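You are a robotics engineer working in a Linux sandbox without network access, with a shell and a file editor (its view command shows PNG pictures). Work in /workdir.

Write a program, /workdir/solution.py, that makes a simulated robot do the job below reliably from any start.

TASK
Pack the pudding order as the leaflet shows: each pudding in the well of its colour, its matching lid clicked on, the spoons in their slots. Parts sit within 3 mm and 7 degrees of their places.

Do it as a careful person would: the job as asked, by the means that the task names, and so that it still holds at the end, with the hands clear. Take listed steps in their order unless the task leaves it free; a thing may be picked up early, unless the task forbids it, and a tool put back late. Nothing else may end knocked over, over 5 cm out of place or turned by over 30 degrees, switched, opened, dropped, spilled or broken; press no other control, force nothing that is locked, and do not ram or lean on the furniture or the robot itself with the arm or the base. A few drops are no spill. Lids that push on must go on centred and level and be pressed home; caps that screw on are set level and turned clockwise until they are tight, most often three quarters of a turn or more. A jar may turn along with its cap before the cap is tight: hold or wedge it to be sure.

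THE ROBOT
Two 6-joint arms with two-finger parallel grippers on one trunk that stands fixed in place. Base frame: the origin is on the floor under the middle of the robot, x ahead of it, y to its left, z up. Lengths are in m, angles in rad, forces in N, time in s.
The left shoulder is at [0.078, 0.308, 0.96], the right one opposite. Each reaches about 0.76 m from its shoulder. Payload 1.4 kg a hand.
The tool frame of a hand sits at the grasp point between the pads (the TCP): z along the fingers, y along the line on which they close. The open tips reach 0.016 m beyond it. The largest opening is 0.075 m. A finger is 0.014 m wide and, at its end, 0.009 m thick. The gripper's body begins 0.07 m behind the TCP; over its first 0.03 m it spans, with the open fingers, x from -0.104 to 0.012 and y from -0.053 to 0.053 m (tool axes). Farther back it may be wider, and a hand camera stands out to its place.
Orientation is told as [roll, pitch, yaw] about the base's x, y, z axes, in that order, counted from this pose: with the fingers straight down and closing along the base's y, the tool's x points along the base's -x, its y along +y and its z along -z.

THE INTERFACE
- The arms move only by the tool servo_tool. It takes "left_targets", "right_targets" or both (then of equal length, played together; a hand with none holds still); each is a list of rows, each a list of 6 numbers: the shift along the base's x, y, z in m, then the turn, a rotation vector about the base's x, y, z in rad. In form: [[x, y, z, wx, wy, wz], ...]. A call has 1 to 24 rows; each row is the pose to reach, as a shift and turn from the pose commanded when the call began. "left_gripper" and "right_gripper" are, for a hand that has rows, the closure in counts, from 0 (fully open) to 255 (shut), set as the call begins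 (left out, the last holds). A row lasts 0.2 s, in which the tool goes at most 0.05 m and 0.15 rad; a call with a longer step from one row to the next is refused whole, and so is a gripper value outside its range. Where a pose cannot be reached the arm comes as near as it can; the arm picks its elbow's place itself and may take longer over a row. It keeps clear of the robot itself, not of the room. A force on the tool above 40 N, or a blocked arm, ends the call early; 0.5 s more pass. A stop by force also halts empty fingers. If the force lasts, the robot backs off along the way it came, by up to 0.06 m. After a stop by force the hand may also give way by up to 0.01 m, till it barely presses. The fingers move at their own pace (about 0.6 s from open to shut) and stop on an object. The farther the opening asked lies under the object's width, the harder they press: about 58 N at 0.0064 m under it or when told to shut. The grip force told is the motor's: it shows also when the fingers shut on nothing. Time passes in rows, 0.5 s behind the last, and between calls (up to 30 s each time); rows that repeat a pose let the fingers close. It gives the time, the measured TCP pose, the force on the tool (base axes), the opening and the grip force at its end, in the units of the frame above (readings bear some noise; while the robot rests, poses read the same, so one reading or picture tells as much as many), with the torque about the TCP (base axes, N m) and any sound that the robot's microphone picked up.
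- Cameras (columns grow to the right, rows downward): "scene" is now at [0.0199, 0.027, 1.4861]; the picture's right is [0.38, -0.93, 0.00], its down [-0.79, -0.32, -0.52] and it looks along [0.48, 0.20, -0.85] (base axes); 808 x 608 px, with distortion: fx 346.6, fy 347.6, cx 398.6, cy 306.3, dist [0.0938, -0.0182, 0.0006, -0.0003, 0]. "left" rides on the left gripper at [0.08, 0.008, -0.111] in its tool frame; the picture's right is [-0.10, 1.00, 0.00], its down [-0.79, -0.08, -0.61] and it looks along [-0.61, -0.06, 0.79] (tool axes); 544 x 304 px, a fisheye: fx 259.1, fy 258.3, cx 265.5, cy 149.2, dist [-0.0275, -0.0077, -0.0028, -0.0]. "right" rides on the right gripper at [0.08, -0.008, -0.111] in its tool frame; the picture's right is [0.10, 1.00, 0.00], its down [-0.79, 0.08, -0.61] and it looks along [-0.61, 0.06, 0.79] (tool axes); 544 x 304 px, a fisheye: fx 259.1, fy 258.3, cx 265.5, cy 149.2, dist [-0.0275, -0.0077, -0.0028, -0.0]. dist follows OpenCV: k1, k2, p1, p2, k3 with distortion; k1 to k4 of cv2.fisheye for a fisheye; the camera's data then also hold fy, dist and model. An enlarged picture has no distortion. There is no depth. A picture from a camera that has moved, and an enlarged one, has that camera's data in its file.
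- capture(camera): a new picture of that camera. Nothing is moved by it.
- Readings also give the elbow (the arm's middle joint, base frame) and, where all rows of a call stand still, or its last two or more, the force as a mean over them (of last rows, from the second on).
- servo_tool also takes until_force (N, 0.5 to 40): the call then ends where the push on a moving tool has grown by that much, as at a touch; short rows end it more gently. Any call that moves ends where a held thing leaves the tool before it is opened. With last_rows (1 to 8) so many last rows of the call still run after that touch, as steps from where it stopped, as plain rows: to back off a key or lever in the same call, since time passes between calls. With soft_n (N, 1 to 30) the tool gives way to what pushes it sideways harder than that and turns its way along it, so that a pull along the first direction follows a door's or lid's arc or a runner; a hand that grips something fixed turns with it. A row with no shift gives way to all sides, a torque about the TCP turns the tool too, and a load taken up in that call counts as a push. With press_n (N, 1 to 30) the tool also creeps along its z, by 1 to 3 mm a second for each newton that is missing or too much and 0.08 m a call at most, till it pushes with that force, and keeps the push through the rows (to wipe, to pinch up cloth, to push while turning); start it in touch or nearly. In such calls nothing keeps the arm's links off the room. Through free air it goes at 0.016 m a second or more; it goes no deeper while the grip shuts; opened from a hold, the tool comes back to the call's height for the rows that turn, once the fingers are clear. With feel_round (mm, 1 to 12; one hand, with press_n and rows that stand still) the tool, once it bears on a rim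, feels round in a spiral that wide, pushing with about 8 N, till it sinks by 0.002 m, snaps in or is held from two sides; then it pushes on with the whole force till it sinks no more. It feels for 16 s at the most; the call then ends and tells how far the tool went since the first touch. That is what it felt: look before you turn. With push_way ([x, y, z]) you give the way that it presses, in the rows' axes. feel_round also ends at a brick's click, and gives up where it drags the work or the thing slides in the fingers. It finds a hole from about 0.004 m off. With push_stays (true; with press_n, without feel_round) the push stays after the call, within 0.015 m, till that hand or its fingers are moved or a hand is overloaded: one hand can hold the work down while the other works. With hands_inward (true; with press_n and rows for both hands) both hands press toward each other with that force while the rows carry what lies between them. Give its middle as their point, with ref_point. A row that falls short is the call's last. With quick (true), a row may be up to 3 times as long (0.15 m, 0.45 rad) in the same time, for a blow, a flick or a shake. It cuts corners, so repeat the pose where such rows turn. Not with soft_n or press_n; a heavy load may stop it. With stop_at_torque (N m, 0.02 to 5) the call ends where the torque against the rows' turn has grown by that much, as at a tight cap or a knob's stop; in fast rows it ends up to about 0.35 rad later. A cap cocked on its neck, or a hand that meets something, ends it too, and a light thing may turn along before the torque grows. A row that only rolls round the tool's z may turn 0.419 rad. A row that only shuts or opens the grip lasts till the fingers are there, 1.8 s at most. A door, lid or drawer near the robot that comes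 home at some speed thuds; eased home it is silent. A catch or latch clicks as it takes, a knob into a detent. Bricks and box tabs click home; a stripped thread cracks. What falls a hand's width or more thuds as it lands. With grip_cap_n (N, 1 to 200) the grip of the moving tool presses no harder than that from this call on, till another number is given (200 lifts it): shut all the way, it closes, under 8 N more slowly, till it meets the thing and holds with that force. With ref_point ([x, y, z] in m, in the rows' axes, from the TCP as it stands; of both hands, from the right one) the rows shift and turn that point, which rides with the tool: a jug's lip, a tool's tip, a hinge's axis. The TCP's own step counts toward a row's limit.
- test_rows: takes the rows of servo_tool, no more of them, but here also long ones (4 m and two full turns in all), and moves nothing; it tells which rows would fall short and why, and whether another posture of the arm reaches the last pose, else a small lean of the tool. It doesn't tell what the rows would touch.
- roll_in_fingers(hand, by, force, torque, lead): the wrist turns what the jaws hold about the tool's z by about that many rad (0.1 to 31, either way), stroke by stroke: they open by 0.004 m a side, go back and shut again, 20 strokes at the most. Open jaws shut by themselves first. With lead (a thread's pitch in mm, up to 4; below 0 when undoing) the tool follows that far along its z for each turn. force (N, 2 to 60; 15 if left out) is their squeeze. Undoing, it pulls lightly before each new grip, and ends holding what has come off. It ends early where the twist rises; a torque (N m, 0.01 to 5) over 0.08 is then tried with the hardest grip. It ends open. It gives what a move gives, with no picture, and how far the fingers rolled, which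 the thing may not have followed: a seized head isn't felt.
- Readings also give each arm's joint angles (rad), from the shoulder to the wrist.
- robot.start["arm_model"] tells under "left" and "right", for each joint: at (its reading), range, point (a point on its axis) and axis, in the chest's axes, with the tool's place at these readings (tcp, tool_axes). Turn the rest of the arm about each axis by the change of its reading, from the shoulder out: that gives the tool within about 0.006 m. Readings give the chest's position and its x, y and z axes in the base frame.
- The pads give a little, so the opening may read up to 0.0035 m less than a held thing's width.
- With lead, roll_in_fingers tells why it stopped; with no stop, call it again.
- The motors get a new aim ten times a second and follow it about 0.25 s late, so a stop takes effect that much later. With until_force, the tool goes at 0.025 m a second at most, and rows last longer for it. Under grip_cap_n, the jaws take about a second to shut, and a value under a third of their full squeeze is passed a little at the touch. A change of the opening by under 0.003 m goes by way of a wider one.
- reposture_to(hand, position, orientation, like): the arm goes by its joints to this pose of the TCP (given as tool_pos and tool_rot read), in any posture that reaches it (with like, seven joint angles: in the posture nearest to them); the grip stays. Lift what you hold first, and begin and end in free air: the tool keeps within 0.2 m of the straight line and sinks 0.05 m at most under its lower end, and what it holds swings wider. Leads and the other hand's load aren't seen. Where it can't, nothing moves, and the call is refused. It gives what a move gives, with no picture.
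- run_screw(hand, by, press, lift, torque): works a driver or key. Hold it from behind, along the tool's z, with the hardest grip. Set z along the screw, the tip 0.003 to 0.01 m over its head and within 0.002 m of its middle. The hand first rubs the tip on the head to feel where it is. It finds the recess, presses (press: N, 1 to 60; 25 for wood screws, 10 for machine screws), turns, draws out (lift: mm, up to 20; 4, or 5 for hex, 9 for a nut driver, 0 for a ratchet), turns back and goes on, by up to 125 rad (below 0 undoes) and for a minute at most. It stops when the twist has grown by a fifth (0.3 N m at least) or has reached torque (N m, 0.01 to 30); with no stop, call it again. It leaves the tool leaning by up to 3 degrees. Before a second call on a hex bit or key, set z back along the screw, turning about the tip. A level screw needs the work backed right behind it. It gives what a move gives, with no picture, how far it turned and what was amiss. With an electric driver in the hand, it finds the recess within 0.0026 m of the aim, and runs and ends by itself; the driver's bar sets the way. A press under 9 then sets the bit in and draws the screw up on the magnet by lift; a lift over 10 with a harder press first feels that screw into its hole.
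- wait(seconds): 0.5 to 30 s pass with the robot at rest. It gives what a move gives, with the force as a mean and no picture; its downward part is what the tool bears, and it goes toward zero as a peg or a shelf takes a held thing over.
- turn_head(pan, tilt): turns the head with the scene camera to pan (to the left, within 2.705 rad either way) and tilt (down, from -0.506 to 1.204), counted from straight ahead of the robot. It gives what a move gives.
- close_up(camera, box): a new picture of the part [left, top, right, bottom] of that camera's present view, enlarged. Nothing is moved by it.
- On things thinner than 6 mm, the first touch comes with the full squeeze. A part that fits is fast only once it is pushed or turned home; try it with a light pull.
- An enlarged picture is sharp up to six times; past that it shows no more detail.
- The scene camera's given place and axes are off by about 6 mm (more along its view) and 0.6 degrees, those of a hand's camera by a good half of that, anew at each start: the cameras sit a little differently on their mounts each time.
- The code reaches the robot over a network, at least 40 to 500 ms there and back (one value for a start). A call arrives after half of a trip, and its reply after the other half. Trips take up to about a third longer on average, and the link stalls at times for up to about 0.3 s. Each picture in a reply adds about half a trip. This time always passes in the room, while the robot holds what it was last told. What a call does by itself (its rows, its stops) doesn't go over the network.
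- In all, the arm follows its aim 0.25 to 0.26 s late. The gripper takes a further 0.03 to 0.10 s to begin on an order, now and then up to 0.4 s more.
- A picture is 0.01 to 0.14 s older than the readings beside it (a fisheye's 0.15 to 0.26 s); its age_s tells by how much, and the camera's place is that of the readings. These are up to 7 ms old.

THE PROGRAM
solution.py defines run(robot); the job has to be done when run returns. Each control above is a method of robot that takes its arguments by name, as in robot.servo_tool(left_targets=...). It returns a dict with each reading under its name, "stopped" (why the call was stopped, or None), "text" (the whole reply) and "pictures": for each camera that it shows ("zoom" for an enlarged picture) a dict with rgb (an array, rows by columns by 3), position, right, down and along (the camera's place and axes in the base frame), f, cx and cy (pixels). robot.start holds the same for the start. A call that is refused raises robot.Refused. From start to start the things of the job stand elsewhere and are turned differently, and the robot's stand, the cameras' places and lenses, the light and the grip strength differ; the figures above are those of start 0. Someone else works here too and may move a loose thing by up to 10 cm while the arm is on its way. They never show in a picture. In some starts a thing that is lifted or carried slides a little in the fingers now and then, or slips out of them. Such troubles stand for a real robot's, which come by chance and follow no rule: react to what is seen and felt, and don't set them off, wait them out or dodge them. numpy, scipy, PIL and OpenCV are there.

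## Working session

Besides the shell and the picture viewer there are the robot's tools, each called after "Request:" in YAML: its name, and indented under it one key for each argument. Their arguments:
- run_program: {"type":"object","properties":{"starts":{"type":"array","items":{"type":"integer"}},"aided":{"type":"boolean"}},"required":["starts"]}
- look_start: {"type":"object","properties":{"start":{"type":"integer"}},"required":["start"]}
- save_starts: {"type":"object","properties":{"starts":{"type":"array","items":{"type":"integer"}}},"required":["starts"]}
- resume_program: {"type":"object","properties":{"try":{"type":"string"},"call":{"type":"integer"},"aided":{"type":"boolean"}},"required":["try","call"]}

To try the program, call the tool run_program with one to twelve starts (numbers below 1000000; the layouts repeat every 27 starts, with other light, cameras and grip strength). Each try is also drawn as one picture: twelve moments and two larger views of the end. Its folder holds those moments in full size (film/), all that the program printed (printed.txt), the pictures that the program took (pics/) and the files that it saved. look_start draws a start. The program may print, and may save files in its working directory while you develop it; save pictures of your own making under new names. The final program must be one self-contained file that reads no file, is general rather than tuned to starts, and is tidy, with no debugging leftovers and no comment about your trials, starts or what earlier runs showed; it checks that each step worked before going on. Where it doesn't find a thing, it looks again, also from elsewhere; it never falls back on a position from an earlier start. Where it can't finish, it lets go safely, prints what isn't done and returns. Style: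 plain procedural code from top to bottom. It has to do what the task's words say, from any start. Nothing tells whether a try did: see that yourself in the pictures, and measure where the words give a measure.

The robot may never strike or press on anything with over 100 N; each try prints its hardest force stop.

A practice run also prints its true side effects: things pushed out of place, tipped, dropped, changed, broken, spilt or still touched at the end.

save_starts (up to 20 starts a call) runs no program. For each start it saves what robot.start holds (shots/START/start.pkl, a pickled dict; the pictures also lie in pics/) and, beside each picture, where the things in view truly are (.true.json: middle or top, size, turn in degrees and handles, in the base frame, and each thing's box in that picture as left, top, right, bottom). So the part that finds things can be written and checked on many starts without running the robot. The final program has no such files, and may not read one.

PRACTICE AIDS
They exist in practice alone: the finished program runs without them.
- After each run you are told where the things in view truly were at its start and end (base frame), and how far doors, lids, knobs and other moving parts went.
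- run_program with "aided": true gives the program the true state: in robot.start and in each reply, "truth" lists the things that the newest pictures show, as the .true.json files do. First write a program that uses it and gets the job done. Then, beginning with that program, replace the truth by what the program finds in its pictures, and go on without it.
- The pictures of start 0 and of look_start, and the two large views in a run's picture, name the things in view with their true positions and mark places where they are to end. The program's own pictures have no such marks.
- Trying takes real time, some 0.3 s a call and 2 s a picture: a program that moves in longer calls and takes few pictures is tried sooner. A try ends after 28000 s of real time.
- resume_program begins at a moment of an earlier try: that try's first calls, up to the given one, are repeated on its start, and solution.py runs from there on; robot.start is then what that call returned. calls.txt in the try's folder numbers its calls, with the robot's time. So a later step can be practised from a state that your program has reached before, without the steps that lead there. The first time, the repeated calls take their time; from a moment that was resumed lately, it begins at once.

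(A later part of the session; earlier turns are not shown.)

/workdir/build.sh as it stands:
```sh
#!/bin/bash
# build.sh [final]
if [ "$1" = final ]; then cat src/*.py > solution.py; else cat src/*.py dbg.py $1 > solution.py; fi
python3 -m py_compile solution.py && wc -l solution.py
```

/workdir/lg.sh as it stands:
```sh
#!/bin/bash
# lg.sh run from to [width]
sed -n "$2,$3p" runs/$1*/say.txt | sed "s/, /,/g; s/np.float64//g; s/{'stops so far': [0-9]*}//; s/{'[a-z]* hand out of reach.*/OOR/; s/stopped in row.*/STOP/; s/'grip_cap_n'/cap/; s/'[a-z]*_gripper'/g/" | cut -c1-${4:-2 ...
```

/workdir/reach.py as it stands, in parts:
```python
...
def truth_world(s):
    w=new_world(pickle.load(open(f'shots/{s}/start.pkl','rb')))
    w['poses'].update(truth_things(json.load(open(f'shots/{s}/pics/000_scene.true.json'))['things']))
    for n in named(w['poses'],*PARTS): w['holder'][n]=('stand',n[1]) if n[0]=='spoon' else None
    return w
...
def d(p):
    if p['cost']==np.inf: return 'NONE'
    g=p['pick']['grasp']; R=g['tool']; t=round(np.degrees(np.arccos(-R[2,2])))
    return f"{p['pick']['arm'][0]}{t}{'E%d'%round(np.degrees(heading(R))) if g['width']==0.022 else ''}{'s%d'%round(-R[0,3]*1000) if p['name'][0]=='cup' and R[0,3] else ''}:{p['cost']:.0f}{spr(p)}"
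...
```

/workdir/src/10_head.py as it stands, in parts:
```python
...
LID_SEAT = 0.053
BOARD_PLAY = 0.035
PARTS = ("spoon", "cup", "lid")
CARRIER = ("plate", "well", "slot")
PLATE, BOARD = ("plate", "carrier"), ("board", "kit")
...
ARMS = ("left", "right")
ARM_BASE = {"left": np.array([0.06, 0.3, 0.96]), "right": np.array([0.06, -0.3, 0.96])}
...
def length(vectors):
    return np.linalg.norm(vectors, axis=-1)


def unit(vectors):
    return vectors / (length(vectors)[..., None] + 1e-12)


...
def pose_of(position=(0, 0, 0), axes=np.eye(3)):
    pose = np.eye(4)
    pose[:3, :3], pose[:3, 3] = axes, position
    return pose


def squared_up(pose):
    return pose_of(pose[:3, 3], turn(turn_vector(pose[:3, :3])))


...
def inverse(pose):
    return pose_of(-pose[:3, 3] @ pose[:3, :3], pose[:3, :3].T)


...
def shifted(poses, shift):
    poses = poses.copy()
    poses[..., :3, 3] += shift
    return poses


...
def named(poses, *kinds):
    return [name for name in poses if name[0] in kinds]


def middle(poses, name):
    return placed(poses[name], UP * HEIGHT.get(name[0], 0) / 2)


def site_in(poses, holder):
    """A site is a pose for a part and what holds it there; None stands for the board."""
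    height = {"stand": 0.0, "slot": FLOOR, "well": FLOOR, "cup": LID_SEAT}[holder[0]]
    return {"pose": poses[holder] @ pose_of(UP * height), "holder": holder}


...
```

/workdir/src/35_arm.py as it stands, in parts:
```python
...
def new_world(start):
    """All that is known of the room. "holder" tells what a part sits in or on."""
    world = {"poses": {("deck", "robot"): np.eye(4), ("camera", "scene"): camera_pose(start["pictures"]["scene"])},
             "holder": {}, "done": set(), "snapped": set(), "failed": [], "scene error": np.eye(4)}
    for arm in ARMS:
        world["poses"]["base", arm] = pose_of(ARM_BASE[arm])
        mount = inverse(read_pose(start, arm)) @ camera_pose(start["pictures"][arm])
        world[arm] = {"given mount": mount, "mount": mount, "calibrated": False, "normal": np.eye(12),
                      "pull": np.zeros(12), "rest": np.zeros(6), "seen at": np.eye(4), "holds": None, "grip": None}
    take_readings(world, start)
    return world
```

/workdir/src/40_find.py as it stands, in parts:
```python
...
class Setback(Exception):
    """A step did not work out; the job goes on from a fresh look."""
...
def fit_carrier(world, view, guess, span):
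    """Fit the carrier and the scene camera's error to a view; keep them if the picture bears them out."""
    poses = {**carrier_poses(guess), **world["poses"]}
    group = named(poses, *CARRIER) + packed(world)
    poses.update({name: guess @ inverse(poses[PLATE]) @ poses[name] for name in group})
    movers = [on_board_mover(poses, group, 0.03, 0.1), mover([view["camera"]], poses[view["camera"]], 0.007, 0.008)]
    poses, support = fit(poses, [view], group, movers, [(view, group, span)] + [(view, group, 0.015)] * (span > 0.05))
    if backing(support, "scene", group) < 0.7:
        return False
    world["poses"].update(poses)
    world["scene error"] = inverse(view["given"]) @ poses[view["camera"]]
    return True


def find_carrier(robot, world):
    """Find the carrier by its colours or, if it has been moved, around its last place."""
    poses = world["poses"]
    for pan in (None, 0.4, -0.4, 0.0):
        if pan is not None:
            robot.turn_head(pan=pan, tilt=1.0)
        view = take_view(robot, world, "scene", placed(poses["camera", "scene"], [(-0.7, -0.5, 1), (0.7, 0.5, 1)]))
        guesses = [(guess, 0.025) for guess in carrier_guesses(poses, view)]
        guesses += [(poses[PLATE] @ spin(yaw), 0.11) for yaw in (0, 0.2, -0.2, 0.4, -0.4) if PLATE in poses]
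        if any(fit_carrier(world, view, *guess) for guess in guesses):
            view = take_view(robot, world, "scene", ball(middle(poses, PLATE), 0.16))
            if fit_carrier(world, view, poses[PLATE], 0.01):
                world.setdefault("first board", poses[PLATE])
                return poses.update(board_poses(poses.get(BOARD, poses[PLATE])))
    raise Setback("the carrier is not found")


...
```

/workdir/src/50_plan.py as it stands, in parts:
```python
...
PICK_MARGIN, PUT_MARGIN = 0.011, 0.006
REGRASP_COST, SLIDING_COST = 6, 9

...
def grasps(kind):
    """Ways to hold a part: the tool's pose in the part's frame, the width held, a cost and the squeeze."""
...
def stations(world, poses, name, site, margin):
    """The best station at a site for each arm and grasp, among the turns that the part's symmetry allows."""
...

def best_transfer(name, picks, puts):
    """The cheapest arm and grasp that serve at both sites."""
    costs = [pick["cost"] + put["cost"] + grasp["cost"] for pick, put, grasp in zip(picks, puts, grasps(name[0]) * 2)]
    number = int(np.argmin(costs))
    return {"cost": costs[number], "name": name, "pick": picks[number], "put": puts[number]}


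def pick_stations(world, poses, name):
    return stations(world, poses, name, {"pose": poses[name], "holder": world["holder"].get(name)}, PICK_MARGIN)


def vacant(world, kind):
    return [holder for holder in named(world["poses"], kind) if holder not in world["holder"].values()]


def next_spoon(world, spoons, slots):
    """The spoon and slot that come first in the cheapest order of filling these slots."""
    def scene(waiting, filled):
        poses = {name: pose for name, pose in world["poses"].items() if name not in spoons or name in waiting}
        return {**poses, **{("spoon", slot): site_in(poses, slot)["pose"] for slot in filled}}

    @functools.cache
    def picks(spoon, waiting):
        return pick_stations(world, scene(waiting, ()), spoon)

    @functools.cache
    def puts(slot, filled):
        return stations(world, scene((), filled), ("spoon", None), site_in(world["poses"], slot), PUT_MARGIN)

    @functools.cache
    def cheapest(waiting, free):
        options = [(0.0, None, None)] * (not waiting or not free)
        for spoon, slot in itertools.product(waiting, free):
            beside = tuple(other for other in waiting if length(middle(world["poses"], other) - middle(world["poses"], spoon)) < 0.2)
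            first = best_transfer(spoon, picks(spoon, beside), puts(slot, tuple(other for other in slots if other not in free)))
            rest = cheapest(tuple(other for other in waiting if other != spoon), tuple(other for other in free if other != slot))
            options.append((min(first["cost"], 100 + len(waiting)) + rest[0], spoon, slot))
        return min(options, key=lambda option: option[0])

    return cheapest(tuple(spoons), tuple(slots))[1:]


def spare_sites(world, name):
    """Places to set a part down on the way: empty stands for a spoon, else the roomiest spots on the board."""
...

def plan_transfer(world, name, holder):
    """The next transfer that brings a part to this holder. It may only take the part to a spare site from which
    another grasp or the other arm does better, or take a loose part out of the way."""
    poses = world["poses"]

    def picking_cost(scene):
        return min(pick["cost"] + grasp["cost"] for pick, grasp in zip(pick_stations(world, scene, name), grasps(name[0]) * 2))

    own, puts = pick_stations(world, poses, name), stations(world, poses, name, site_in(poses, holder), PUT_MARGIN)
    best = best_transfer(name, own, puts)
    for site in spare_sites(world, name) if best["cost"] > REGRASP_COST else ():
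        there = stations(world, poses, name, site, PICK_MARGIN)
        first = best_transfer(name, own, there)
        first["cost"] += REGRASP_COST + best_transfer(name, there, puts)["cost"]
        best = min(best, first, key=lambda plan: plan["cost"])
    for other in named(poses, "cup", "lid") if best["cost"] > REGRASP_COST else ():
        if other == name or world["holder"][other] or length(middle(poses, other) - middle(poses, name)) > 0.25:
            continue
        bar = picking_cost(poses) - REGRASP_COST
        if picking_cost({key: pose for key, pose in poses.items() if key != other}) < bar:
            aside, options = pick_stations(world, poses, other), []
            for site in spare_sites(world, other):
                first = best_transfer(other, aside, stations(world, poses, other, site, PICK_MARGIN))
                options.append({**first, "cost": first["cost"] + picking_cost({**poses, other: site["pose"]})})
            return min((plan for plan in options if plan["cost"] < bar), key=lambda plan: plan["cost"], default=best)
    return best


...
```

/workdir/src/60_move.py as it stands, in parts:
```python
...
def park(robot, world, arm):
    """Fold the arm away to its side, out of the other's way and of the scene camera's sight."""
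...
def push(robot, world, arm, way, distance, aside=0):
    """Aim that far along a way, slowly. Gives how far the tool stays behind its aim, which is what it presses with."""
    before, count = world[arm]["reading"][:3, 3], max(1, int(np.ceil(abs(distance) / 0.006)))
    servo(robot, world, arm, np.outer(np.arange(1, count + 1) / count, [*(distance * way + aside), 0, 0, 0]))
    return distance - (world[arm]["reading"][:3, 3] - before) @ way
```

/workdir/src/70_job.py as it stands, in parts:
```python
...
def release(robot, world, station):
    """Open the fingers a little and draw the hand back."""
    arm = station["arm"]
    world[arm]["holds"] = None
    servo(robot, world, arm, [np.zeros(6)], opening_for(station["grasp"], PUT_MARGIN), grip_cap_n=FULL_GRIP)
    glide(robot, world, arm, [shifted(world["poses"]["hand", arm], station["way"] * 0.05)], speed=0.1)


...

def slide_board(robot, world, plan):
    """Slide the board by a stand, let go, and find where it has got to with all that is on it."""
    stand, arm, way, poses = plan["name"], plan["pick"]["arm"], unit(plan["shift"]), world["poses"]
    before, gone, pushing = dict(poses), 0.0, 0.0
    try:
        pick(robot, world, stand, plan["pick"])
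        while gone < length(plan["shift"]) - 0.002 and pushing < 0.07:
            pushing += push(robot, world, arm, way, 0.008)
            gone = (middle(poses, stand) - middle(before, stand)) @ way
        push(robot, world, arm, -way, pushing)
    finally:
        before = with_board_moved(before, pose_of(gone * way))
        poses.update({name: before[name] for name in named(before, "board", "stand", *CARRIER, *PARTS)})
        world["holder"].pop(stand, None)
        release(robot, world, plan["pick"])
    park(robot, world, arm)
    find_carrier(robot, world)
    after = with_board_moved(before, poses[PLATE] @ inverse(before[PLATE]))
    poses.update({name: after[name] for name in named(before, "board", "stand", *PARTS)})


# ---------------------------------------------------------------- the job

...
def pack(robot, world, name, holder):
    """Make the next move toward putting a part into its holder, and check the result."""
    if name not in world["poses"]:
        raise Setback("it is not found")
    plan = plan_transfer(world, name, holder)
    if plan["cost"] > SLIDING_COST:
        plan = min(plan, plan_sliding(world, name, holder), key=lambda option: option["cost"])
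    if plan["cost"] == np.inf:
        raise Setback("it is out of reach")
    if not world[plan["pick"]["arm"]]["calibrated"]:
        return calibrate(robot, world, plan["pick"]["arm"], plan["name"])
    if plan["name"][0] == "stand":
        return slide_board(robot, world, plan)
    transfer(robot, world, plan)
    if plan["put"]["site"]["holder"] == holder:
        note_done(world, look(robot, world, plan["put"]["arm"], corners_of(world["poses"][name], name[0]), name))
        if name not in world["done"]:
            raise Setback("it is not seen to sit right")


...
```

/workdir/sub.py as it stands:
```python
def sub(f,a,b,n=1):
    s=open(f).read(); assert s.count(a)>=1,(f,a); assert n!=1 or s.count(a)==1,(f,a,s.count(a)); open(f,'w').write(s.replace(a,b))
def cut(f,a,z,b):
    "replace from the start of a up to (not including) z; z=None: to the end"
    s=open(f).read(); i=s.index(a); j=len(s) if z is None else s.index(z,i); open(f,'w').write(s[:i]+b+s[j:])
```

```bash
cd /workdir && for r in 030_start147 030_start174 030_start149 030_start95; do echo == $r; grep "RAISE\|PICK\|FORGET\|HANDS\|END" runs/$r/say.txt | cut -c1-130; done
```

```text
== 030_start147
[14 65] PICK spoon:0 l 70 0.022 spin -40.1 cost 0.1 stand:1 [743.5, 101.3, 748.1] real 192
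[53 168] PICK spoon:2 r 30 0.003 spin 45.0 cost 0.1 stand:3 [448.8, -199.0, 747.6] real 351
[86 247] PICK spoon:1 r 30 0.003 spin 45.4 cost 0.1 stand:2 [490.9, -156.0, 748.0] real 487
[131 344] PICK stand:2 r 0 0.0216 spin 135.5 cost 1.1 None [490.7, -156.0, 747.8] real 682
[156 404] PICK spoon:3 l 70 0.022 spin -39.4 cost 2.1 stand:0 [764.0, 139.1, 747.9] real 830
[194 485] PICK cup:matcha l 22 0.053 spin -0.8 cost 0.0 None [537.2, 293.7, 747.9] real 961
[213 529] PICK cup:mango r 50 0.053 spin 70.1 cost 0.3 None [631.0, -31.8, 747.9] real 1033
[236 592] PICK cup:cocoa r 22 0.053 spin -22.4 cost 0.1 None [552.1, -95.5, 748.3] real 1138
[259 648] PICK cup:berry l 58 0.053 spin -0.4 cost 0.0 None [748.8, 296.0, 747.9] real 1220
[282 707] PICK lid:matcha r 40 0.06 spin -46.9 cost 0.4 None [473.9, -203.2, 747.3] real 1309
[301 755] PICK lid:mango l 18 0.06 spin -59.0 cost 0.0 None [328.0, -146.3, 747.7] real 1396
[320 803] PICK lid:cocoa l 10 0.06 spin -63.4 cost 0.0 None [244.6, -68.1, 747.8] real 1471
[339 848] PICK lid:berry l 10 0.06 spin -104.8 cost 0.2 None [397.1, -34.1, 747.7] real 1526
[358 894] END real 1579 cpu 276
== 030_start174
[16 66] PICK spoon:0 r 30 0.003 spin 44.7 cost 0.1 stand:2 [492.5, -163.6, 748.0] real 205
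[54 146] PICK spoon:1 r 30 0.003 spin 45.1 cost 0.1 stand:3 [450.1, -206.0, 748.5] real 342
[97 254] PICK spoon:3 l 70 0.022 spin -40.7 cost 0.2 stand:1 [746.2, 92.9, 747.9] real 550
[132 329] PICK stand:2 r 0 0.0216 spin 135.2 cost 1.1 None [492.3, -163.8, 748.0] real 674
[157 387] PICK spoon:2 l 70 0.022 spin -39.9 cost 3.5 stand:0 [770.0, 131.6, 748.0] real 815
[189 457] PICK cup:matcha l 22 0.053 spin -1.6 cost 0.0 None [544.1, 286.9, 748.1] real 921
[208 498] PICK cup:mango r 50 0.053 spin 69.4 cost 0.4 None [636.4, -38.5, 747.9] real 986
[231 553] PICK cup:cocoa r 22 0.053 spin -23.3 cost 0.1 None [557.1, -101.9, 748.1] real 1079
[253 605] PICK cup:berry l 58 0.053 spin -1.0 cost 0.0 None [754.8, 288.4, 748.4] real 1157
[276 661] PICK lid:matcha r 40 0.06 spin -47.9 cost 0.4 None [479.4, -209.6, 747.0] real 1247
[297 709] PICK lid:mango l 18 0.06 spin -58.9 cost 0.0 None [333.5, -152.2, 747.2] real 1313
[316 754] PICK lid:cocoa l 10 0.06 spin -63.1 cost 0.0 None [250.1, -73.9, 747.2] real 1395
[334 800] PICK lid:berry l 10 0.06 spin -104.8 cost 0.3 None [402.5, -39.8, 747.4] real 1470
[352 843] END real 1521 cpu 275
== 030_start149
[14 62] PICK spoon:1 r 50 0.003 spin 45.2 cost 0.1 stand:1 [671.9, -44.5, 748.3] real 205
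[51 142] PICK spoon:0 r 65 0.003 spin 44.9 cost 0.3 stand:0 [714.1, -1.4, 748.0] real 347
[81 211] PICK spoon:2 r 20 0.003 spin 45.1 cost 0.1 stand:2 [418.7, -301.4, 748.2] real 467
[113 276] PICK spoon:3 r 20 0.003 spin 45.1 cost 0.2 stand:3 [376.5, -344.2, 748.5] real 595
[148 360] PICK cup:matcha l 32 0.053 spin -22.5 cost 0.0 None [476.5, 127.3, 748.0] real 740
[168 408] PICK cup:mango r 50 0.053 spin 17.3 cost 0.3 None [710.9, -97.7, 748.1] real 823
[192 459] PICK cup:cocoa l 32 0.053 spin -9.2 cost 0.0 None [615.3, 210.2, 748.0] real 920
[212 503] PICK stand:1 r 45 0.015 spin 45.4 cost 1.4 None [671.7, -44.1, 748.0] real 999
[240 562] PICK cup:berry l 69 0.053 spin -18.5 cost 2.1 None [752.4, 69.0, 747.3] real 1131
[244 584] RAISE it is a farther stretch than it seemed
[250 596] PICK cup:berry l 69 0.052848841046895245 spin -18.5 cost 2.2 None [752.3, 69.0, 747.4] real 1181
[279 666] PICK lid:matcha r 10 0.06 spin -59.6 cost 0.1 None [256.2, -351.1, 747.5] real 1270
[296 704] PICK lid:mango r 18 0.06 spin 37.5 cost 0.1 None [500.3, 37.9, 746.8] real 1336
[314 748] PICK stand:3 r 0 0.0216 spin -45.1 cost 0.0 None [342.1, -340.4, 747.5] real 1420
[336 792] PICK stand:3 r 0 0.0216 spin -45.0 cost 0.0 None [340.1, -339.8, 747.3] real 1515
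[360 837] PICK stand:3 r 0 0.0216 spin -44.1 cost 0.0 None [349.4, -343.4, 747.3] real 1604
[384 885] PICK stand:3 r 0 0.0216 spin -43.0 cost 0.0 None [360.4, -347.2, 747.4] real 1698
[406 928] PICK stand:3 r 0 0.0216 spin -43.0 cost 0.0 None [359.6, -347.1, 747.4] real 1806
[429 980] PICK stand:3 r 0 0.0216 spin -43.0 cost 0.0 None [359.7, -347.3, 747.4] real 1919
[451 1031] PICK stand:3 r 0 0.0216 spin -42.7 cost 0.0 None [361.6, -347.1, 747.4] real 2020
[473 1081] PICK stand:3 r 0 0.0216 spin -42.7 cost 0.0 None [360.8, -346.9, 747.4] real 2112
[497 1133] PICK stand:3 r 0 0.0216 spin -41.6 cost 0.0 None [371.3, -349.2, 747.3] real 2217
[520 1183] PICK stand:3 r 0 0.0216 spin -41.5 cost 0.0 None [371.4, -348.6, 747.3] real 2297
[543 1226] PICK stand:3 r 0 0.0216 spin -41.2 cost 0.0 None [373.4, -348.8, 747.3] real 2394
[567 1270] PICK lid:cocoa r 25 0.06 spin 4.5 cost 2.4 None [202.1, -249.9, 747.0] real 2474
[586 1314] PICK lid:berry r 10 0.06 spin 18.7 cost 0.0 None [545.2, -268.6, 746.7] real 2547
[607 1359] END real 2623 cpu 452
== 030_start95
[14 60] PICK spoon:0 r 50 0.003 spin 44.6 cost 0.1 stand:1 [670.4, -51.8, 748.5] real 204
[55 132] PICK spoon:2 r 20 0.003 spin 44.8 cost 0.2 stand:3 [372.5, -348.9, 748.2] real 341
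[88 195] PICK spoon:1 r 20 0.003 spin 45.5 cost 0.1 stand:2 [415.0, -306.5, 748.3] real 459
[121 254] PICK spoon:3 r 65 0.003 spin 44.7 cost 0.4 stand:0 [713.1, -9.0, 748.3] real 587
[180 365] PICK cup:matcha l 32 0.053 spin -23.1 cost 0.0 None [476.8, 122.0, 748.0] real 806
[200 404] PICK cup:mango r 50 0.053 spin 16.7 cost 0.2 None [709.2, -104.7, 748.1] real 875
[225 449] PICK cup:cocoa l 32 0.053 spin -9.8 cost 0.0 None [616.4, 203.7, 748.0] real 957
[246 488] PICK stand:1 r 45 0.015 spin 44.9 cost 1.5 None [670.2, -51.1, 748.2] real 1042
[273 544] PICK cup:berry l 69 0.053 spin -19.2 cost 3.0 None [749.4, 60.1, 747.4] real 1165
[303 612] PICK lid:matcha r 10 0.06 spin -61.1 cost 0.1 None [249.0, -354.6, 747.7] real 1249
[323 655] PICK lid:mango r 18 0.06 spin 37.1 cost 0.1 None [497.1, 31.0, 747.1] real 1318
[340 693] PICK stand:3 r 0 0.0216 spin -45.6 cost 0.0 None [335.0, -345.2, 747.7] real 1403
[362 733] PICK stand:3 r 0 0.0216 spin -45.6 cost 0.0 None [334.1, -345.4, 747.7] real 1539
[384 800] PICK stand:3 r 0 0.0216 spin -45.6 cost 0.0 None [333.4, -345.5, 747.7] real 1661
[407 867] PICK stand:3 r 0 0.0216 spin -45.6 cost 0.0 None [332.9, -345.8, 747.7] real 1850
[430 940] PICK stand:3 r 0 0.0216 spin -45.6 cost 0.0 None [332.4, -346.1, 747.7] real 2031
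[453 1012] PICK stand:3 r 0 0.0216 spin -45.5 cost 0.0 None [331.7, -346.2, 747.7] real 2193
[476 1085] PICK stand:3 r 0 0.0216 spin -45.5 cost 0.0 None [331.2, -346.3, 747.7] real 2315
[499 1148] PICK stand:3 r 0 0.0216 spin -45.5 cost 0.0 None [330.5, -346.5, 747.7] real 2441
[522 1214] PICK stand:3 r 0 0.0216 spin -45.5 cost 0.0 None [330.0, -346.8, 747.7] real 2570
[545 1284] PICK stand:3 r 0 0.0216 spin -45.5 cost 0.0 None [329.5, -347.1, 747.6] real 2793
[568 1357] PICK stand:3 r 0 0.0216 spin -45.5 cost 0.0 None [329.0, -347.3, 747.6] real 2920
[590 1421] PICK stand:3 r 0 0.0216 spin -45.4 cost 0.0 None [328.1, -347.6, 747.6] real 3060
[612 1487] PICK stand:3 r 0 0.0216 spin -45.3 cost 0.0 None [324.6, -347.1, 747.6] real 3201
[641 1653] RAISE the carrier is not found
[650 1781] RAISE the carrier is not found
[659 1912] RAISE the carrier is not found
[668 2042] RAISE the carrier is not found
[677 2172] RAISE the carrier is not found
[686 2300] RAISE the carrier is not found
[686 2300] END real 7492 cpu 4229
```

View /workdir/runs/030_start95/film.png

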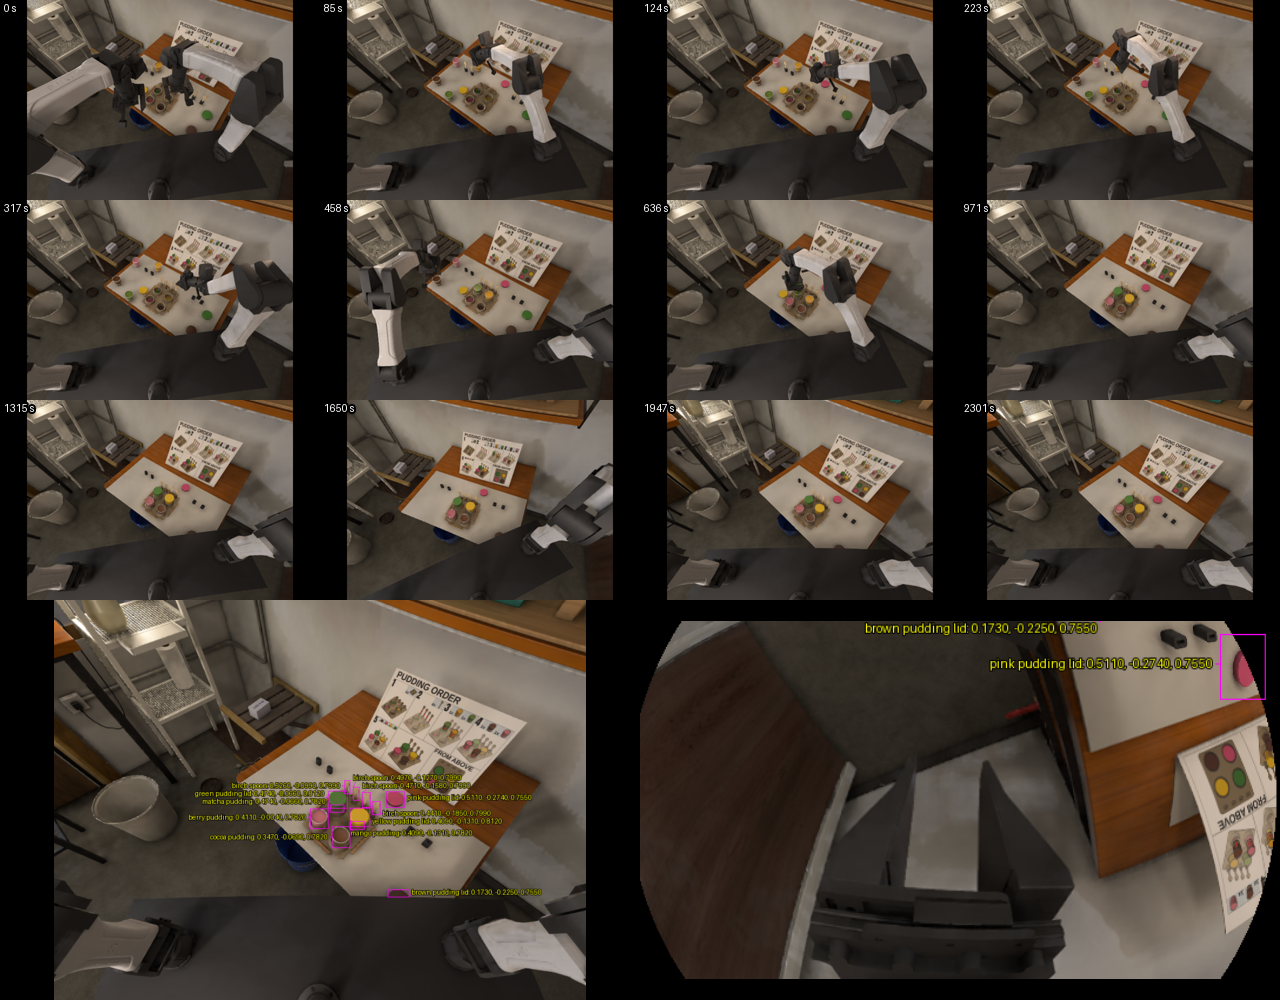

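```bash
cd /workdir && n=$(grep -n "PICK stand:3" runs/030_start95/say.txt | head -1| cut -d: -f1) && ./lg.sh 030_start95 $((n+1)) $((n+24)) 190; n=$(grep -n "PICK stand:2" runs/030_start147/say.txt | head -1| cut -d: -f1) && ./lg.sh 030_start147 $((n+6)) $((n+26)) 160;  n=$(grep -n "PICK stand:3" runs/030_start149/say.txt | head -2| tail -1| cut -d: -f1) && ./lg.sh 030_start149 $((n+6)) $((n+24)) 160
```

```text
[341 711]   servo r 13 cmd [225.4,158.5,-132.6] [5.0,1.5,29.9] miss [1.2,-2.5,3.1] [0.0,-0.0,0.3] F [0.1,-0.8,1.4] w 44.2 0.0 {g: 107}  
[342 711] LOOK fit148 r stand:3 ok hand [3.1,-0.7,-0.2] [0.1,-0.1,-0.1] bias [-2.9,-1.6,-1.0] [0.7,2.5,1.3]  target [0.3,0.2,0.0] [0.0,-0.0,0.0] fix [0.97] 
[343 713]   servo r 8 cmd [-3.3,3.1,-45.4] [-0.0,0.0,-0.2] miss [0.8,0.2,-0.3] [0.1,0.0,0.3] F [0.4,-0.7,0.5] w 44.2 0.0   
[343 713]  homed [-0.8,-0.1,-1.7] in 0
[344 715]   servo r 1 cmd [0.0,0.0,0.0] [0.0,0.0,0.0] miss [-0.8,-0.6,-0.5] [-0.2,0.0,-0.2] F [0.9,0.0,1.1] w 22.5 51.2 {cap: 200,g: 255}  
[345 716]   servo r 2 cmd [7.7,2.0,0.0] [0.0,0.0,0.0] miss [-7.2,-1.0,-0.6] [0.2,0.6,0.1] F [-8.7,-3.7,2.0] w 22.5 50.9   
[346 717]   servo r 2 cmd [7.7,2.0,0.0] [0.0,0.0,0.0] miss [-7.3,-1.5,-0.2] [0.3,1.4,0.1] F [-7.8,-4.1,-0.2] w 22.5 50.8   
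[347 718]   servo r 2 cmd [7.7,2.0,0.0] [0.0,0.0,0.0] miss [-7.4,-1.8,-0.1] [0.1,1.5,0.2] F [-9.3,-4.7,0.6] w 23.2 51.0   
[348 719]   servo r 2 cmd [7.7,2.0,0.0] [0.0,0.0,0.0] miss [-7.6,-1.3,-0.5] [-0.2,1.7,0.0] F [-11.5,-5.5,2.2] w 23.6 51.6   
[349 720]   servo r 2 cmd [7.7,2.0,0.0] [0.0,0.0,0.0] miss [-7.4,-1.6,-0.2] [-0.3,1.5,0.2] F [-10.5,-5.8,1.0] w 24.4 51.8   
[350 721]   servo r 2 cmd [7.7,2.0,0.0] [0.0,0.0,0.0] miss [-7.2,-1.9,-0.5] [-0.1,1.4,-0.1] F [-11.5,-6.5,0.8] w 24.6 50.7   
[351 722]   servo r 2 cmd [7.7,2.0,0.0] [0.0,0.0,0.0] miss [-7.2,-1.7,-0.2] [-0.3,1.8,0.0] F [-13.1,-7.9,0.8] w 25.3 51.2   
[352 723]   servo r 2 cmd [7.7,2.0,0.0] [0.0,0.0,0.0] miss [-7.0,-1.6,-0.0] [-0.3,1.5,-0.2] F [-13.9,-8.8,0.5] w 25.4 51.0   
[353 724]   servo r 2 cmd [7.7,2.0,0.0] [0.0,0.0,0.0] miss [-7.2,-1.7,-0.0] [-0.3,1.5,0.1] F [-14.5,-8.6,1.6] w 26.0 51.4   
[354 725]   servo r 2 cmd [7.7,2.0,0.0] [0.0,0.0,0.0] miss [-7.1,-1.8,0.1] [-0.4,1.8,-0.2] F [-16.0,-9.1,0.7] w 26.3 50.7   
[355 728]   servo r 13 cmd [-72.3,-18.9,-0.4] [0.0,0.0,0.0] miss [69.1,15.0,3.8] [1.5,-14.1,0.6] F [-0.1,-4.0,3.0] w 22.4 50.9   
[356 729]   servo r 1 cmd [0.0,0.0,0.0] [0.0,0.0,0.0] miss [1.0,2.6,-1.8] [0.2,-0.3,-0.3] F [0.7,-0.8,-1.1] w 33.5 0.0 {cap: 200,g: 141}  
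[357 731]   servo r 5 cmd [-0.3,0.0,49.8] [-0.0,0.0,0.0] miss [0.5,0.7,-3.6] [0.0,-0.0,-0.1] F [-0.8,-0.1,-1.4] w 33.5 0.1   
[358 733]   servo r 10 cmd [-227.6,-163.4,127.5] [-5.0,-1.7,-29.7] miss [2.2,0.6,0.8] [0.1,-0.3,-0.5] F [1.0,0.2,-1.5] w 33.5 0.0   
[362 733] SURVEY fit155 fits 1 carrier 0.96 [0.1,0.0] s/cumat=0.96 s/cuman=1.00 s/cucoc=0.97 s/cuber=0.97 s/limat=0.91 s/liman=0.93 s/licoc=1.00 s/liber=0.95 s/sp0=0.99 s/sp1=0.94 s/sp2=0.97
[362 733] PICK stand:3 r 0 0.0216 spin -45.6 cost 0.0 None [334.1,-345.4,747.7] real 1539
[363 778]   servo r 13 cmd [221.4,159.2,-130.3] [4.5,1.6,30.0] miss [-0.6,-2.2,4.1] [-0.4,-0.1,-0.1] F [-1.6,0.0,1.2] w 43.4 0.1 {g: 107}  
[364 778] LOOK fit156 r stand:3 ok hand [-0.8,0.2,-0.5] [0.0,0.0,0.0] bias [-3.7,-1.4,-1.5] [0.7,2.5,1.3]  target [0.3,0.2,0.0] [-0.0,0.0,-0.0] fix [0.97] 
[365 780]   servo r 8 cmd [2.2,2.2,-46.3] [0.3,0.2,0.1] miss [1.6,0.4,-0.1] [0.0,-0.2,0.1] F [0.6,-0.9,0.5] w 43.4 0.1   
[136 374]  homed [-0.1,-0.3,-0.5] in 1
[137 376]   servo r 1 cmd [0.0,0.0,0.0] [0.0,0.0,0.0] miss [0.5,0.7,-0.5] [0.1,0.1,0.1] F [1.1,1.2,0.0] w 22.1 55.6 {cap: 200,g: 255}  
[138 377]   servo r 2 cmd [-7.8,1.7,0.0] [0.0,0.0,0.0] miss [7.2,-0.4,0.4] [-0.3,-0.8,-0.2] F [6.9,2.6,0.7] w 22.4 56.7   
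[139 378]   servo r 2 cmd [-7.8,1.7,0.0] [0.0,0.0,0.0] miss [6.6,-1.4,0.0] [-0.2,-1.7,0.0] F [9.1,2.5,0.0] w 22.9 56.1   
[140 380]   servo r 2 cmd [-7.8,1.7,0.0] [0.0,0.0,0.0] miss [6.6,-1.5,0.1] [-0.2,-1.1,0.0] F [8.9,1.1,-0.2] w 23.3 55.9   
[141 381]   servo r 2 cmd [-7.8,1.7,0.0] [0.0,0.0,0.0] miss [6.9,-1.0,0.4] [-0.0,-1.5,-0.1] F [11.7,1.3,0.0] w 23.6 55.7   
[142 382]   servo r 2 cmd [-7.8,1.7,0.0] [0.0,0.0,0.0] miss [7.2,-1.1,0.4] [-0.0,-1.6,0.1] F [12.5,0.6,-1.2] w 23.9 55.8   
[143 384]   servo r 2 cmd [-7.8,1.7,0.0] [0.0,0.0,0.0] miss [3.4,-0.4,0.2] [-0.2,-0.8,-0.3] F [12.8,-0.4,0.9] w 24.2 55.6   
[144 385]   servo r 2 cmd [-7.8,1.7,0.0] [0.0,0.0,0.0] miss [0.6,0.2,0.1] [-0.0,-0.2,-0.3] F [16.1,2.0,-1.8] w 24.2 56.3   
[145 387]   servo r 2 cmd [-7.8,1.7,0.0] [0.0,0.0,0.0] miss [0.4,-0.5,-0.3] [-0.0,-0.2,-0.5] F [12.7,1.4,-0.5] w 24.1 55.6   
[146 388]   servo r 2 cmd [-7.8,1.7,0.0] [0.0,0.0,0.0] miss [0.6,0.2,-0.4] [0.1,0.2,-0.3] F [13.7,0.1,-0.5] w 24.4 56.3   
[147 389]   servo r 2 cmd [-7.8,1.7,0.0] [0.0,0.0,0.0] miss [-0.3,-0.2,0.9] [0.2,-0.2,-0.5] F [17.3,1.0,-3.2] w 24.2 55.9   
[148 392]   servo r 7 cmd [38.9,-8.3,0.0] [0.0,0.0,0.0] miss [-35.5,4.4,-1.0] [-0.7,6.2,0.8] F [-0.9,1.2,0.6] w 22.5 55.8   
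[149 393]   servo r 1 cmd [0.0,0.0,0.0] [0.0,0.0,0.0] miss [-2.0,1.3,-1.0] [1.1,1.0,0.3] F [-0.3,1.1,0.4] w 33.5 0.0 {cap: 200,g: 141}  
[150 395]   servo r 5 cmd [-0.3,-0.1,49.9] [0.0,0.0,-0.0] miss [-5.3,-2.1,-5.0] [-0.4,1.2,0.6] F [0.8,0.4,-1.0] w 33.5 0.0   
[151 401]   servo r 21 cmd [-203.3,-227.9,81.7] [7.1,1.4,-134.6] miss [0.2,3.1,1.9] [-0.7,-0.8,0.5] F [-1.2,0.9,-0.4] w 33.5 0.1   
[152 404]   servo r 13 cmd [-129.4,-131.3,47.2] [-0.3,-1.3,-75.6] miss [2.0,-0.3,0.8] [0.1,-0.4,-0.1] F [0.4,1.0,-1.1] w 33.5 0.0   
[154 404]  SEAT spoon:3 stand:0 [-0.4,-0.1,0.3] 0.1 False
[156 404] SURVEY fit104 fits 1 carrier 0.93 [0.1,0.0] s/cumat=0.86 s/cuman=0.74 s/cucoc=0.87 s/cuber=0.95 s/limat=0.89 s/liman=0.89 s/licoc=0.92 s/liber=0.91 s/
[156 404] PICK spoon:3 l 70 0.022 spin -39.4 cost 2.1 stand:0 [764.0,139.1,747.9] real 830
[157 426]   servo l 21 cmd [605.2,-330.1,-77.9] [22.9,-71.2,-99.3] miss [1.0,-2.1,2.8] [0.3,-0.2,0.3] F [-5.1,0.3,0.3] w 44.2 0.0 {g: 105}  
[341 814]   servo r 1 cmd [0.0,0.0,0.0] [0.0,0.0,0.0] miss [-1.8,-1.0,-1.2] [-0.1,0.6,-0.0] F [-1.0,1.1,0.6] w 22.3 51.6 {cap: 200,g: 255}  
[342 815]   servo r 2 cmd [7.9,-1.0,0.1] [0.0,0.0,0.0] miss [-7.3,2.2,-0.4] [0.8,0.9,0.5] F [-5.8,-1.0,0.4] w 22.3 50.8   
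[343 816]   servo r 2 cmd [7.9,-1.0,0.1] [0.0,0.0,0.0] miss [-7.5,1.0,-0.5] [0.8,1.6,-0.1] F [-9.8,0.2,1.4] w 22.6 51.6   
[344 818]   servo r 2 cmd [7.9,-1.0,0.1] [0.0,0.0,0.0] miss [-7.5,1.3,-0.4] [0.4,1.4,0.1] F [-9.6,-1.0,0.4] w 22.8 50.8   
[345 819]   servo r 2 cmd [7.9,-1.0,0.1] [0.0,0.0,0.0] miss [-7.6,1.0,-0.4] [0.4,1.5,0.0] F [-10.2,-1.6,-0.2] w 23.3 50.8   
[346 820]   servo r 2 cmd [7.9,-1.0,0.1] [0.0,0.0,0.0] miss [-7.2,1.1,-0.0] [0.4,1.6,-0.1] F [-10.8,-2.3,-0.5] w 23.7 50.7   
[347 821]   servo r 2 cmd [7.9,-1.0,0.1] [0.0,0.0,0.0] miss [-7.4,1.1,-0.2] [0.3,1.5,0.1] F [-11.8,-0.7,0.0] w 23.6 50.6   
[348 823]   servo r 2 cmd [7.9,-1.0,0.1] [0.0,0.0,0.0] miss [-7.7,0.9,-0.5] [0.4,1.5,-0.0] F [-12.1,-1.5,-0.1] w 23.9 51.1   
[349 824]   servo r 2 cmd [7.9,-1.0,0.1] [0.0,0.0,0.0] miss [-7.4,1.0,-0.1] [0.4,1.7,0.0] F [-12.1,-1.5,-0.2] w 24.4 51.0   
[350 825]   servo r 2 cmd [7.9,-1.0,0.1] [0.0,0.0,0.0] miss [-7.4,1.0,-0.2] [0.3,1.5,0.0] F [-14.9,-1.5,-0.1] w 24.6 51.3   
[351 826]   servo r 2 cmd [7.9,-1.0,0.1] [0.0,0.0,0.0] miss [-1.2,-1.4,0.3] [0.1,0.5,0.7] F [-12.7,-3.2,-1.0] w 24.8 50.8   
[352 828]   servo r 2 cmd [7.9,-1.0,0.1] [0.0,0.0,0.0] miss [-3.0,-0.3,-0.3] [0.1,0.6,0.2] F [-16.7,-2.4,1.3] w 24.9 51.3   
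[353 831]   servo r 13 cmd [-71.6,8.8,-1.1] [0.0,0.0,0.0] miss [69.2,-10.3,3.8] [-3.3,-13.6,0.1] F [2.8,-3.5,1.9] w 22.1 51.4   
[354 832]   servo r 1 cmd [0.0,0.0,0.0] [0.0,0.0,0.0] miss [0.9,2.9,-2.7] [-0.5,-0.5,-1.0] F [0.9,0.3,-0.5] w 33.2 0.1 {cap: 200,g: 141}  
[355 834]   servo r 5 cmd [-0.2,-0.0,49.7] [-0.0,0.0,-0.0] miss [-0.6,-0.4,-1.0] [0.0,-0.1,-0.3] F [1.4,0.4,-1.9] w 33.2 0.1   
[356 837]   servo r 11 cmd [-246.1,-161.6,127.5] [-5.0,-1.7,-29.9] miss [1.3,0.7,-0.4] [0.0,0.1,0.2] F [0.9,0.4,-1.2] w 33.2 0.1   
[360 837] SURVEY fit140 fits 1 carrier 0.94 [0.1,-0.1] s/cumat=1.00 s/cuman=0.95 s/cucoc=0.93 s/cuber=0.95 s/limat=0.91 s/liman=0.87 s/licoc=1.00 s/liber=0.92 s
[360 837] PICK stand:3 r 0 0.0216 spin -44.1 cost 0.0 None [349.4,-343.4,747.3] real 1604
[361 856]   servo r 11 cmd [240.4,159.4,-128.2] [4.6,1.3,30.8] miss [-1.2,-1.3,3.5] [-0.1,-0.4,-0.5] F [-2.9,0.7,0.2] w 43.5 0.1 {g: 107}  
```

```bash
cd /workdir && python3 - <<'E'
from sub import *
P='src/50_plan.py'; J='src/70_job.py'; F='src/40_find.py'
cut(P,'def plan_transfer',None,'''def loose_parts(world):
    return [name for name in named(world["poses"], "cup", "lid") if world["holder"][name] is None]


def picking_cost(world, poses, name):
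    return min(pick["cost"] + grasp["cost"] for pick, grasp in zip(pick_stations(world, poses, name), grasps(name[0]) * 2))


def plan_aside(world, name, later_cost):
    """The transfer of a part to a spare site, also counting what the new state of things will cost later."""
    poses, plans = world["poses"], []
    picks = pick_stations(world, poses, name)
    for site in spare_sites(world, name):
        plan = best_transfer(name, picks, stations(world, poses, name, site, PICK_MARGIN))
        plans.append({**plan, "cost": plan["cost"] + later_cost({**poses, name: site["pose"]})})
    return cheapest(plans)


def plan_transfer(world, name, holder):
    """The next transfer that brings a part to this holder. It may only take the part to a spare site from which
    another grasp or the other arm does better, or take a loose part out of the way."""
    poses = world["poses"]
    picks, puts = pick_stations(world, poses, name), stations(world, poses, name, site_in(poses, holder), PUT_MARGIN)
    best = best_transfer(name, picks, puts)
    for site in spare_sites(world, name) if best["cost"] > REGRASP_COST else ():
        there = stations(world, poses, name, site, PICK_MARGIN)
        first = best_transfer(name, picks, there)
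        first["cost"] += REGRASP_COST + best_transfer(name, there, puts)["cost"]
        best = cheapest([best, first])
    for other in loose_parts(world) if best["cost"] > REGRASP_COST else ():
        if other != name and length(middle(poses, other) - middle(poses, name)) < 0.25:
            bar = picking_cost(world, poses, name) - REGRASP_COST
            if picking_cost(world, {key: pose for key, pose in poses.items() if key != other}, name) < bar:
                aside = plan_aside(world, other, lambda scene: picking_cost(world, scene, name))
                return aside if aside["cost"] < bar else best
    return best


def with_board_moved(poses, motion):
    return {**poses, **{name: motion @ poses[name] for name in named(poses, "board", "stand", *CARRIER, *PARTS)}}


def plan_step(world, name, holder):
    """The next step toward packing a part. If it stands too far off, the loose board is drawn a little nearer by an
    empty stand, once; a part that would then be hard to get at is set aside first."""
    poses, direct = world["poses"], plan_transfer(world, name, holder)
    if direct["cost"] < DRAWING_COST or world["board drawn"] or not vacant(world, "stand"):
        return direct
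    way = unit(min(((ARM_BASE[arm] - poses[name][:3, 3]) * (1, 1, 0) for arm in ARMS), key=length))
    after = with_board_moved(poses, pose_of(BOARD_PULL * way))
    pulls = [best_transfer(stand, pick_stations(world, poses, stand), pick_stations(world, after, stand))
             for stand in vacant(world, "stand")]
    pull = min(pulls, key=lambda plan: plan["cost"] + 12 * length(middle(poses, plan["name"]) - middle(poses, name)))
    if DRAWING_COST + pull["cost"] / 3 + plan_transfer({**world, "poses": after}, name, holder)["cost"] >= direct["cost"]:
        return direct
    for other in loose_parts(world):
        def later_cost(scene):
            return picking_cost(world, with_board_moved(scene, pose_of(BOARD_PULL * way)), other)

        if later_cost(poses) > picking_cost(world, poses, other) + 2:
            aside = plan_aside(world, other, later_cost)
            if aside["cost"] < later_cost(poses) + 2:
                return aside
    return {**pull, "way": way}
''')
sub(P,'REGRASP_COST, SLIDING_COST = 6, 9','REGRASP_COST, DRAWING_COST = 6, 12')
sub(P,'''def best_transfer(''','''def cheapest(plans):
    return min(plans, key=lambda plan: plan["cost"], default={"cost": np.inf})


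def best_transfer(''')
cut(P,'''    costs = [pick["cost"] + put["cost"]''','def pick_stations','''    return cheapest({"cost": pick["cost"] + put["cost"] + grasp["cost"], "name": name, "pick": pick, "put": put}
                    for pick, put, grasp in zip(picks, puts, grasps(name[0]) * 2))


''')
sub(P,'def cheapest(waiting, free):','def best_order(waiting, free):')
sub(P,'rest = cheapest(tuple','rest = best_order(tuple')
sub(P,'return cheapest(tuple(spoons)','return best_order(tuple(spoons)')
cut(J,'def slide_board','# ---------------------------------------------------------------- the job','''def draw_board(robot, world, plan):
    """Pull the board by a stand, let go, and find where it has got to with all that is on it."""
    stand, arm, way, poses = plan["name"], plan["pick"]["arm"], plan["way"], world["poses"]
    before, gone, pulling = dict(poses), 0.0, 0.0
    try:
        pick(robot, world, stand, plan["pick"])
        while gone < BOARD_PULL - 0.003 and pulling < 0.08:
            pulling += push(robot, world, arm, way, 0.008)
            gone = (middle(poses, stand) - middle(before, stand)) @ way
        push(robot, world, arm, -way, pulling)
    finally:
        world["board drawn"] = gone > 0.012
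        before = with_board_moved(before, pose_of(gone * way))
        poses.update({name: before[name] for name in named(before, "board", "stand", *CARRIER, *PARTS)})
        world["holder"].pop(stand, None)
        release(robot, world, plan["pick"])
    park(robot, world, arm)
    find_carrier(robot, world)
    after = with_board_moved(before, poses[PLATE] @ inverse(before[PLATE]))
    poses.update({name: after[name] for name in named(before, "board", "stand", *PARTS)})
    if not world["board drawn"]:
        raise Setback("the board does not slide")


''')
cut(J,'''    plan = plan_transfer(world, name, holder)''','''    if plan["cost"] == np.inf:
        raise''','''    plan = plan_step(world, name, holder)
''')
sub(J,'return slide_board(','return draw_board(')
sub('src/10_head.py','BOARD_PLAY = 0.035','BOARD_PULL = 0.035')
sub('src/35_arm.py','''"scene error": np.eye(4)}''','''"scene error": np.eye(4), "board drawn": False}''')
sub(F,'''                world.setdefault("first board", poses[PLATE])
''','')
sub(F,'''{name: guess @ inverse(poses[PLATE]) @ poses[name] for name in group}''','''{name: squared_up(guess @ inverse(poses[PLATE]) @ poses[name]) for name in group}''')
E
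./build.sh; cat > tmp/t.py <<'E'
import sys; sys.path.insert(0,'.')
from reach import *
for s,n,h in ((14,('cup','berry'),('well','berry')),(12,('spoon',0),('slot',0))):
    w=truth_world(s); P=w['poses']
    if s==14: P[n]=shifted(P[n],[0.012,0,0])
    for i in range(4):
        if ('spoon',i)!=n: P['spoon',i]=site_in(P,('slot',i))['pose']; w['holder']['spoon',i]=('slot',i)
    if s==14:
        for f in ('matcha','mango','cocoa'): P['cup',f]=site_in(P,('well',f))['pose']; w['holder']['cup',f]=('well',f)
    for k in range(3):
        t=time.time(); p=plan_step(w,n,h)
        print(s,round(time.time()-t),p['cost'],p.get('name'),p.get('way'), d(p), p['put']['site']['pose'][:2,3])
        if 'way' in p: break
        P[p['name']]=p['put']['site']['pose']
E
export OMP_NUM_THREADS=1 OPENBLAS_NUM_THREADS=1; python3 tmp/t.py
```

```text
1731 solution.py
14 7 4.653670763654659 ('lid', 'cocoa') None r25:5 [ 0.36418777 -0.46994931]
14 6 0.14985944763590092 ('stand', 2) [-0.95136644  0.30806151  0.        ] r0:0 [ 0.38392295 -0.29299707]
12 6 2.461679596469377 ('stand', 2) [-0.97481543  0.22301319  0.        ] r0:2 [ 0.45360224 -0.15497376]
```

```bash
cd /workdir && ls runs | wc -l; for d in runs/0*; do if [ -f $d/say.txt ]; then r=$(grep -h "RAISE" $d/say.txt | cut -d' ' -f4- | cut -c1-45 | sort | uniq -c | sort -rn | head -4 | tr -s ' ' | tr '\n' ';'); [ -n "$r" ] && echo "$(basename $d): $r"; fi; done | tail -50
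```

```text
82
010_start0:  4 it is not where it was seen; 4 it is not seen in its place; 2 it is not seen in the hand;
011_start31:  3 the right arm does not get there; 3 it is not seen in the hand; 1 it is not seen to sit right;
011_start36:  3 the right arm does not get there; 3 it is not where it was seen; 3 it is not seen to sit right; 1 the fingers did not close on it;
013_start39:  2 it is not where it was seen; 1 the right arm was stopped: stopped in row 1 (; 1 the left arm was stopped: stopped in row 1 (l; 1 it has slipped out of the fingers;
013_start41:  3 it is not where it was seen; 2 it is out of reach; 1 the fingers do not get to it;
015_start30:  4 it is not where it was seen; 1 the right arm was stopped: stopped in row 2 (; 1 the left arm was stopped: stopped in row 4 (l;
015_start41:  4 it is out of reach; 1 the fingers do not get to it; 1 the fingers did not close on it;
015_start45:  1 the left arm was stopped: stopped in row 7 (l; 1 the left arm was stopped: stopped in row 4 (l;
016_start1:  1 the left arm was stopped: stopped in row 2 (l; 1 it has slipped in the fingers;
016_start25:  3 the fingers did not close on it;
017_start23:  2 the left arm was stopped: stopped in row 4 (l; 1 the left arm was stopped: stopped in row 8 (l;
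017_start24:  1 the right arm was stopped: stopped in row 2 (; 1 the left arm was stopped: stopped in row 4 (l;
018_start67:  1 the left arm does not get there;
019_start55:  4 the right arm does not get there; 1 the right arm was stopped: stopped in row 11 ;
019_start60:  4 it is out of reach; 2 it does not go into its place; 1 it is not seen in the hand; 1 it goes neither into its place nor back;
019_start63:  2 it is not found;
019_start66:  4 it is not where it was seen; 1 the left arm was stopped: stopped in row 3 (l;
019_start68:  8 it does not go into its place; 5 it is out of reach; 4 it is not seen in the hand; 4 it goes neither into its place nor back;
019_start72:  1 it does not go into its place;
019_start73:  2 it is not where it was seen; 2 it is not seen to sit right; 1 it is not found;
019_start74:  2 the right arm was stopped: stopped in row 3 (; 1 the right arm was stopped: stopped in row 4 (; 1 the right arm was stopped: stopped in row 2 (; 1 the right arm was stopped: stopped in row 11 ;
022_start55:  1 it is not where it was seen;
023_start147:  3 it is not where it was seen; 1 the fingers did not close on it; 1 it does not go into its place;
023_start46:  1 the fingers did not close on it;
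023_start47:  1 the fingers did not close on it;
023_start82:  1 it is not where it was seen;
023_start83:  1 the left arm was stopped: stopped in row 9 (l;
023_start95:  5 it is out of reach;
024_start122:  2 it is out of reach; 1 the fingers do not get to it; 1 the fingers did not close on it; 1 it is a farther stretch than it seemed;
024_start41:  4 it is out of reach; 1 it is a farther stretch than it seemed;
024_start68:  2 it is out of reach; 2 it is a farther stretch than it seemed; 1 the fingers did not close on it;
024_start95:  3 it is out of reach; 1 the fingers did not close on it; 1 it is a farther stretch than it seemed;
027_start2:  1 the left arm was stopped: stopped in row 1 (l;
028_start81:  5 the fingers did not close on it; 2 it is out of reach; 1 the left arm was stopped: stopped in row 1 (l;
028_start90:  4 the fingers did not close on it; 1 the left arm was stopped: stopped in row 1 (l; 1 it does not go into its place;
029_start41:  5 it is out of reach; 1 it is a farther stretch than it seemed;
029_start95:  5 it is out of reach;
030_start149:  1 it is a farther stretch than it seemed;
030_start95:  6 the carrier is not found;
```

```bash
cd /workdir && python3 - <<'E'
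from sub import *
F='src/40_find.py'
sub(F,'''for yaw in (0, 0.2, -0.2, 0.4, -0.4) if PLATE in poses]''','''for yaw in (0, 0.25, -0.25) if PLATE in poses and not pan]''')
E
./build.sh; rm -rf runs/02[3-9]*/pics runs/030_start95/pics; du -sh runs
```

```text
1731 solution.py
480M	runs
```

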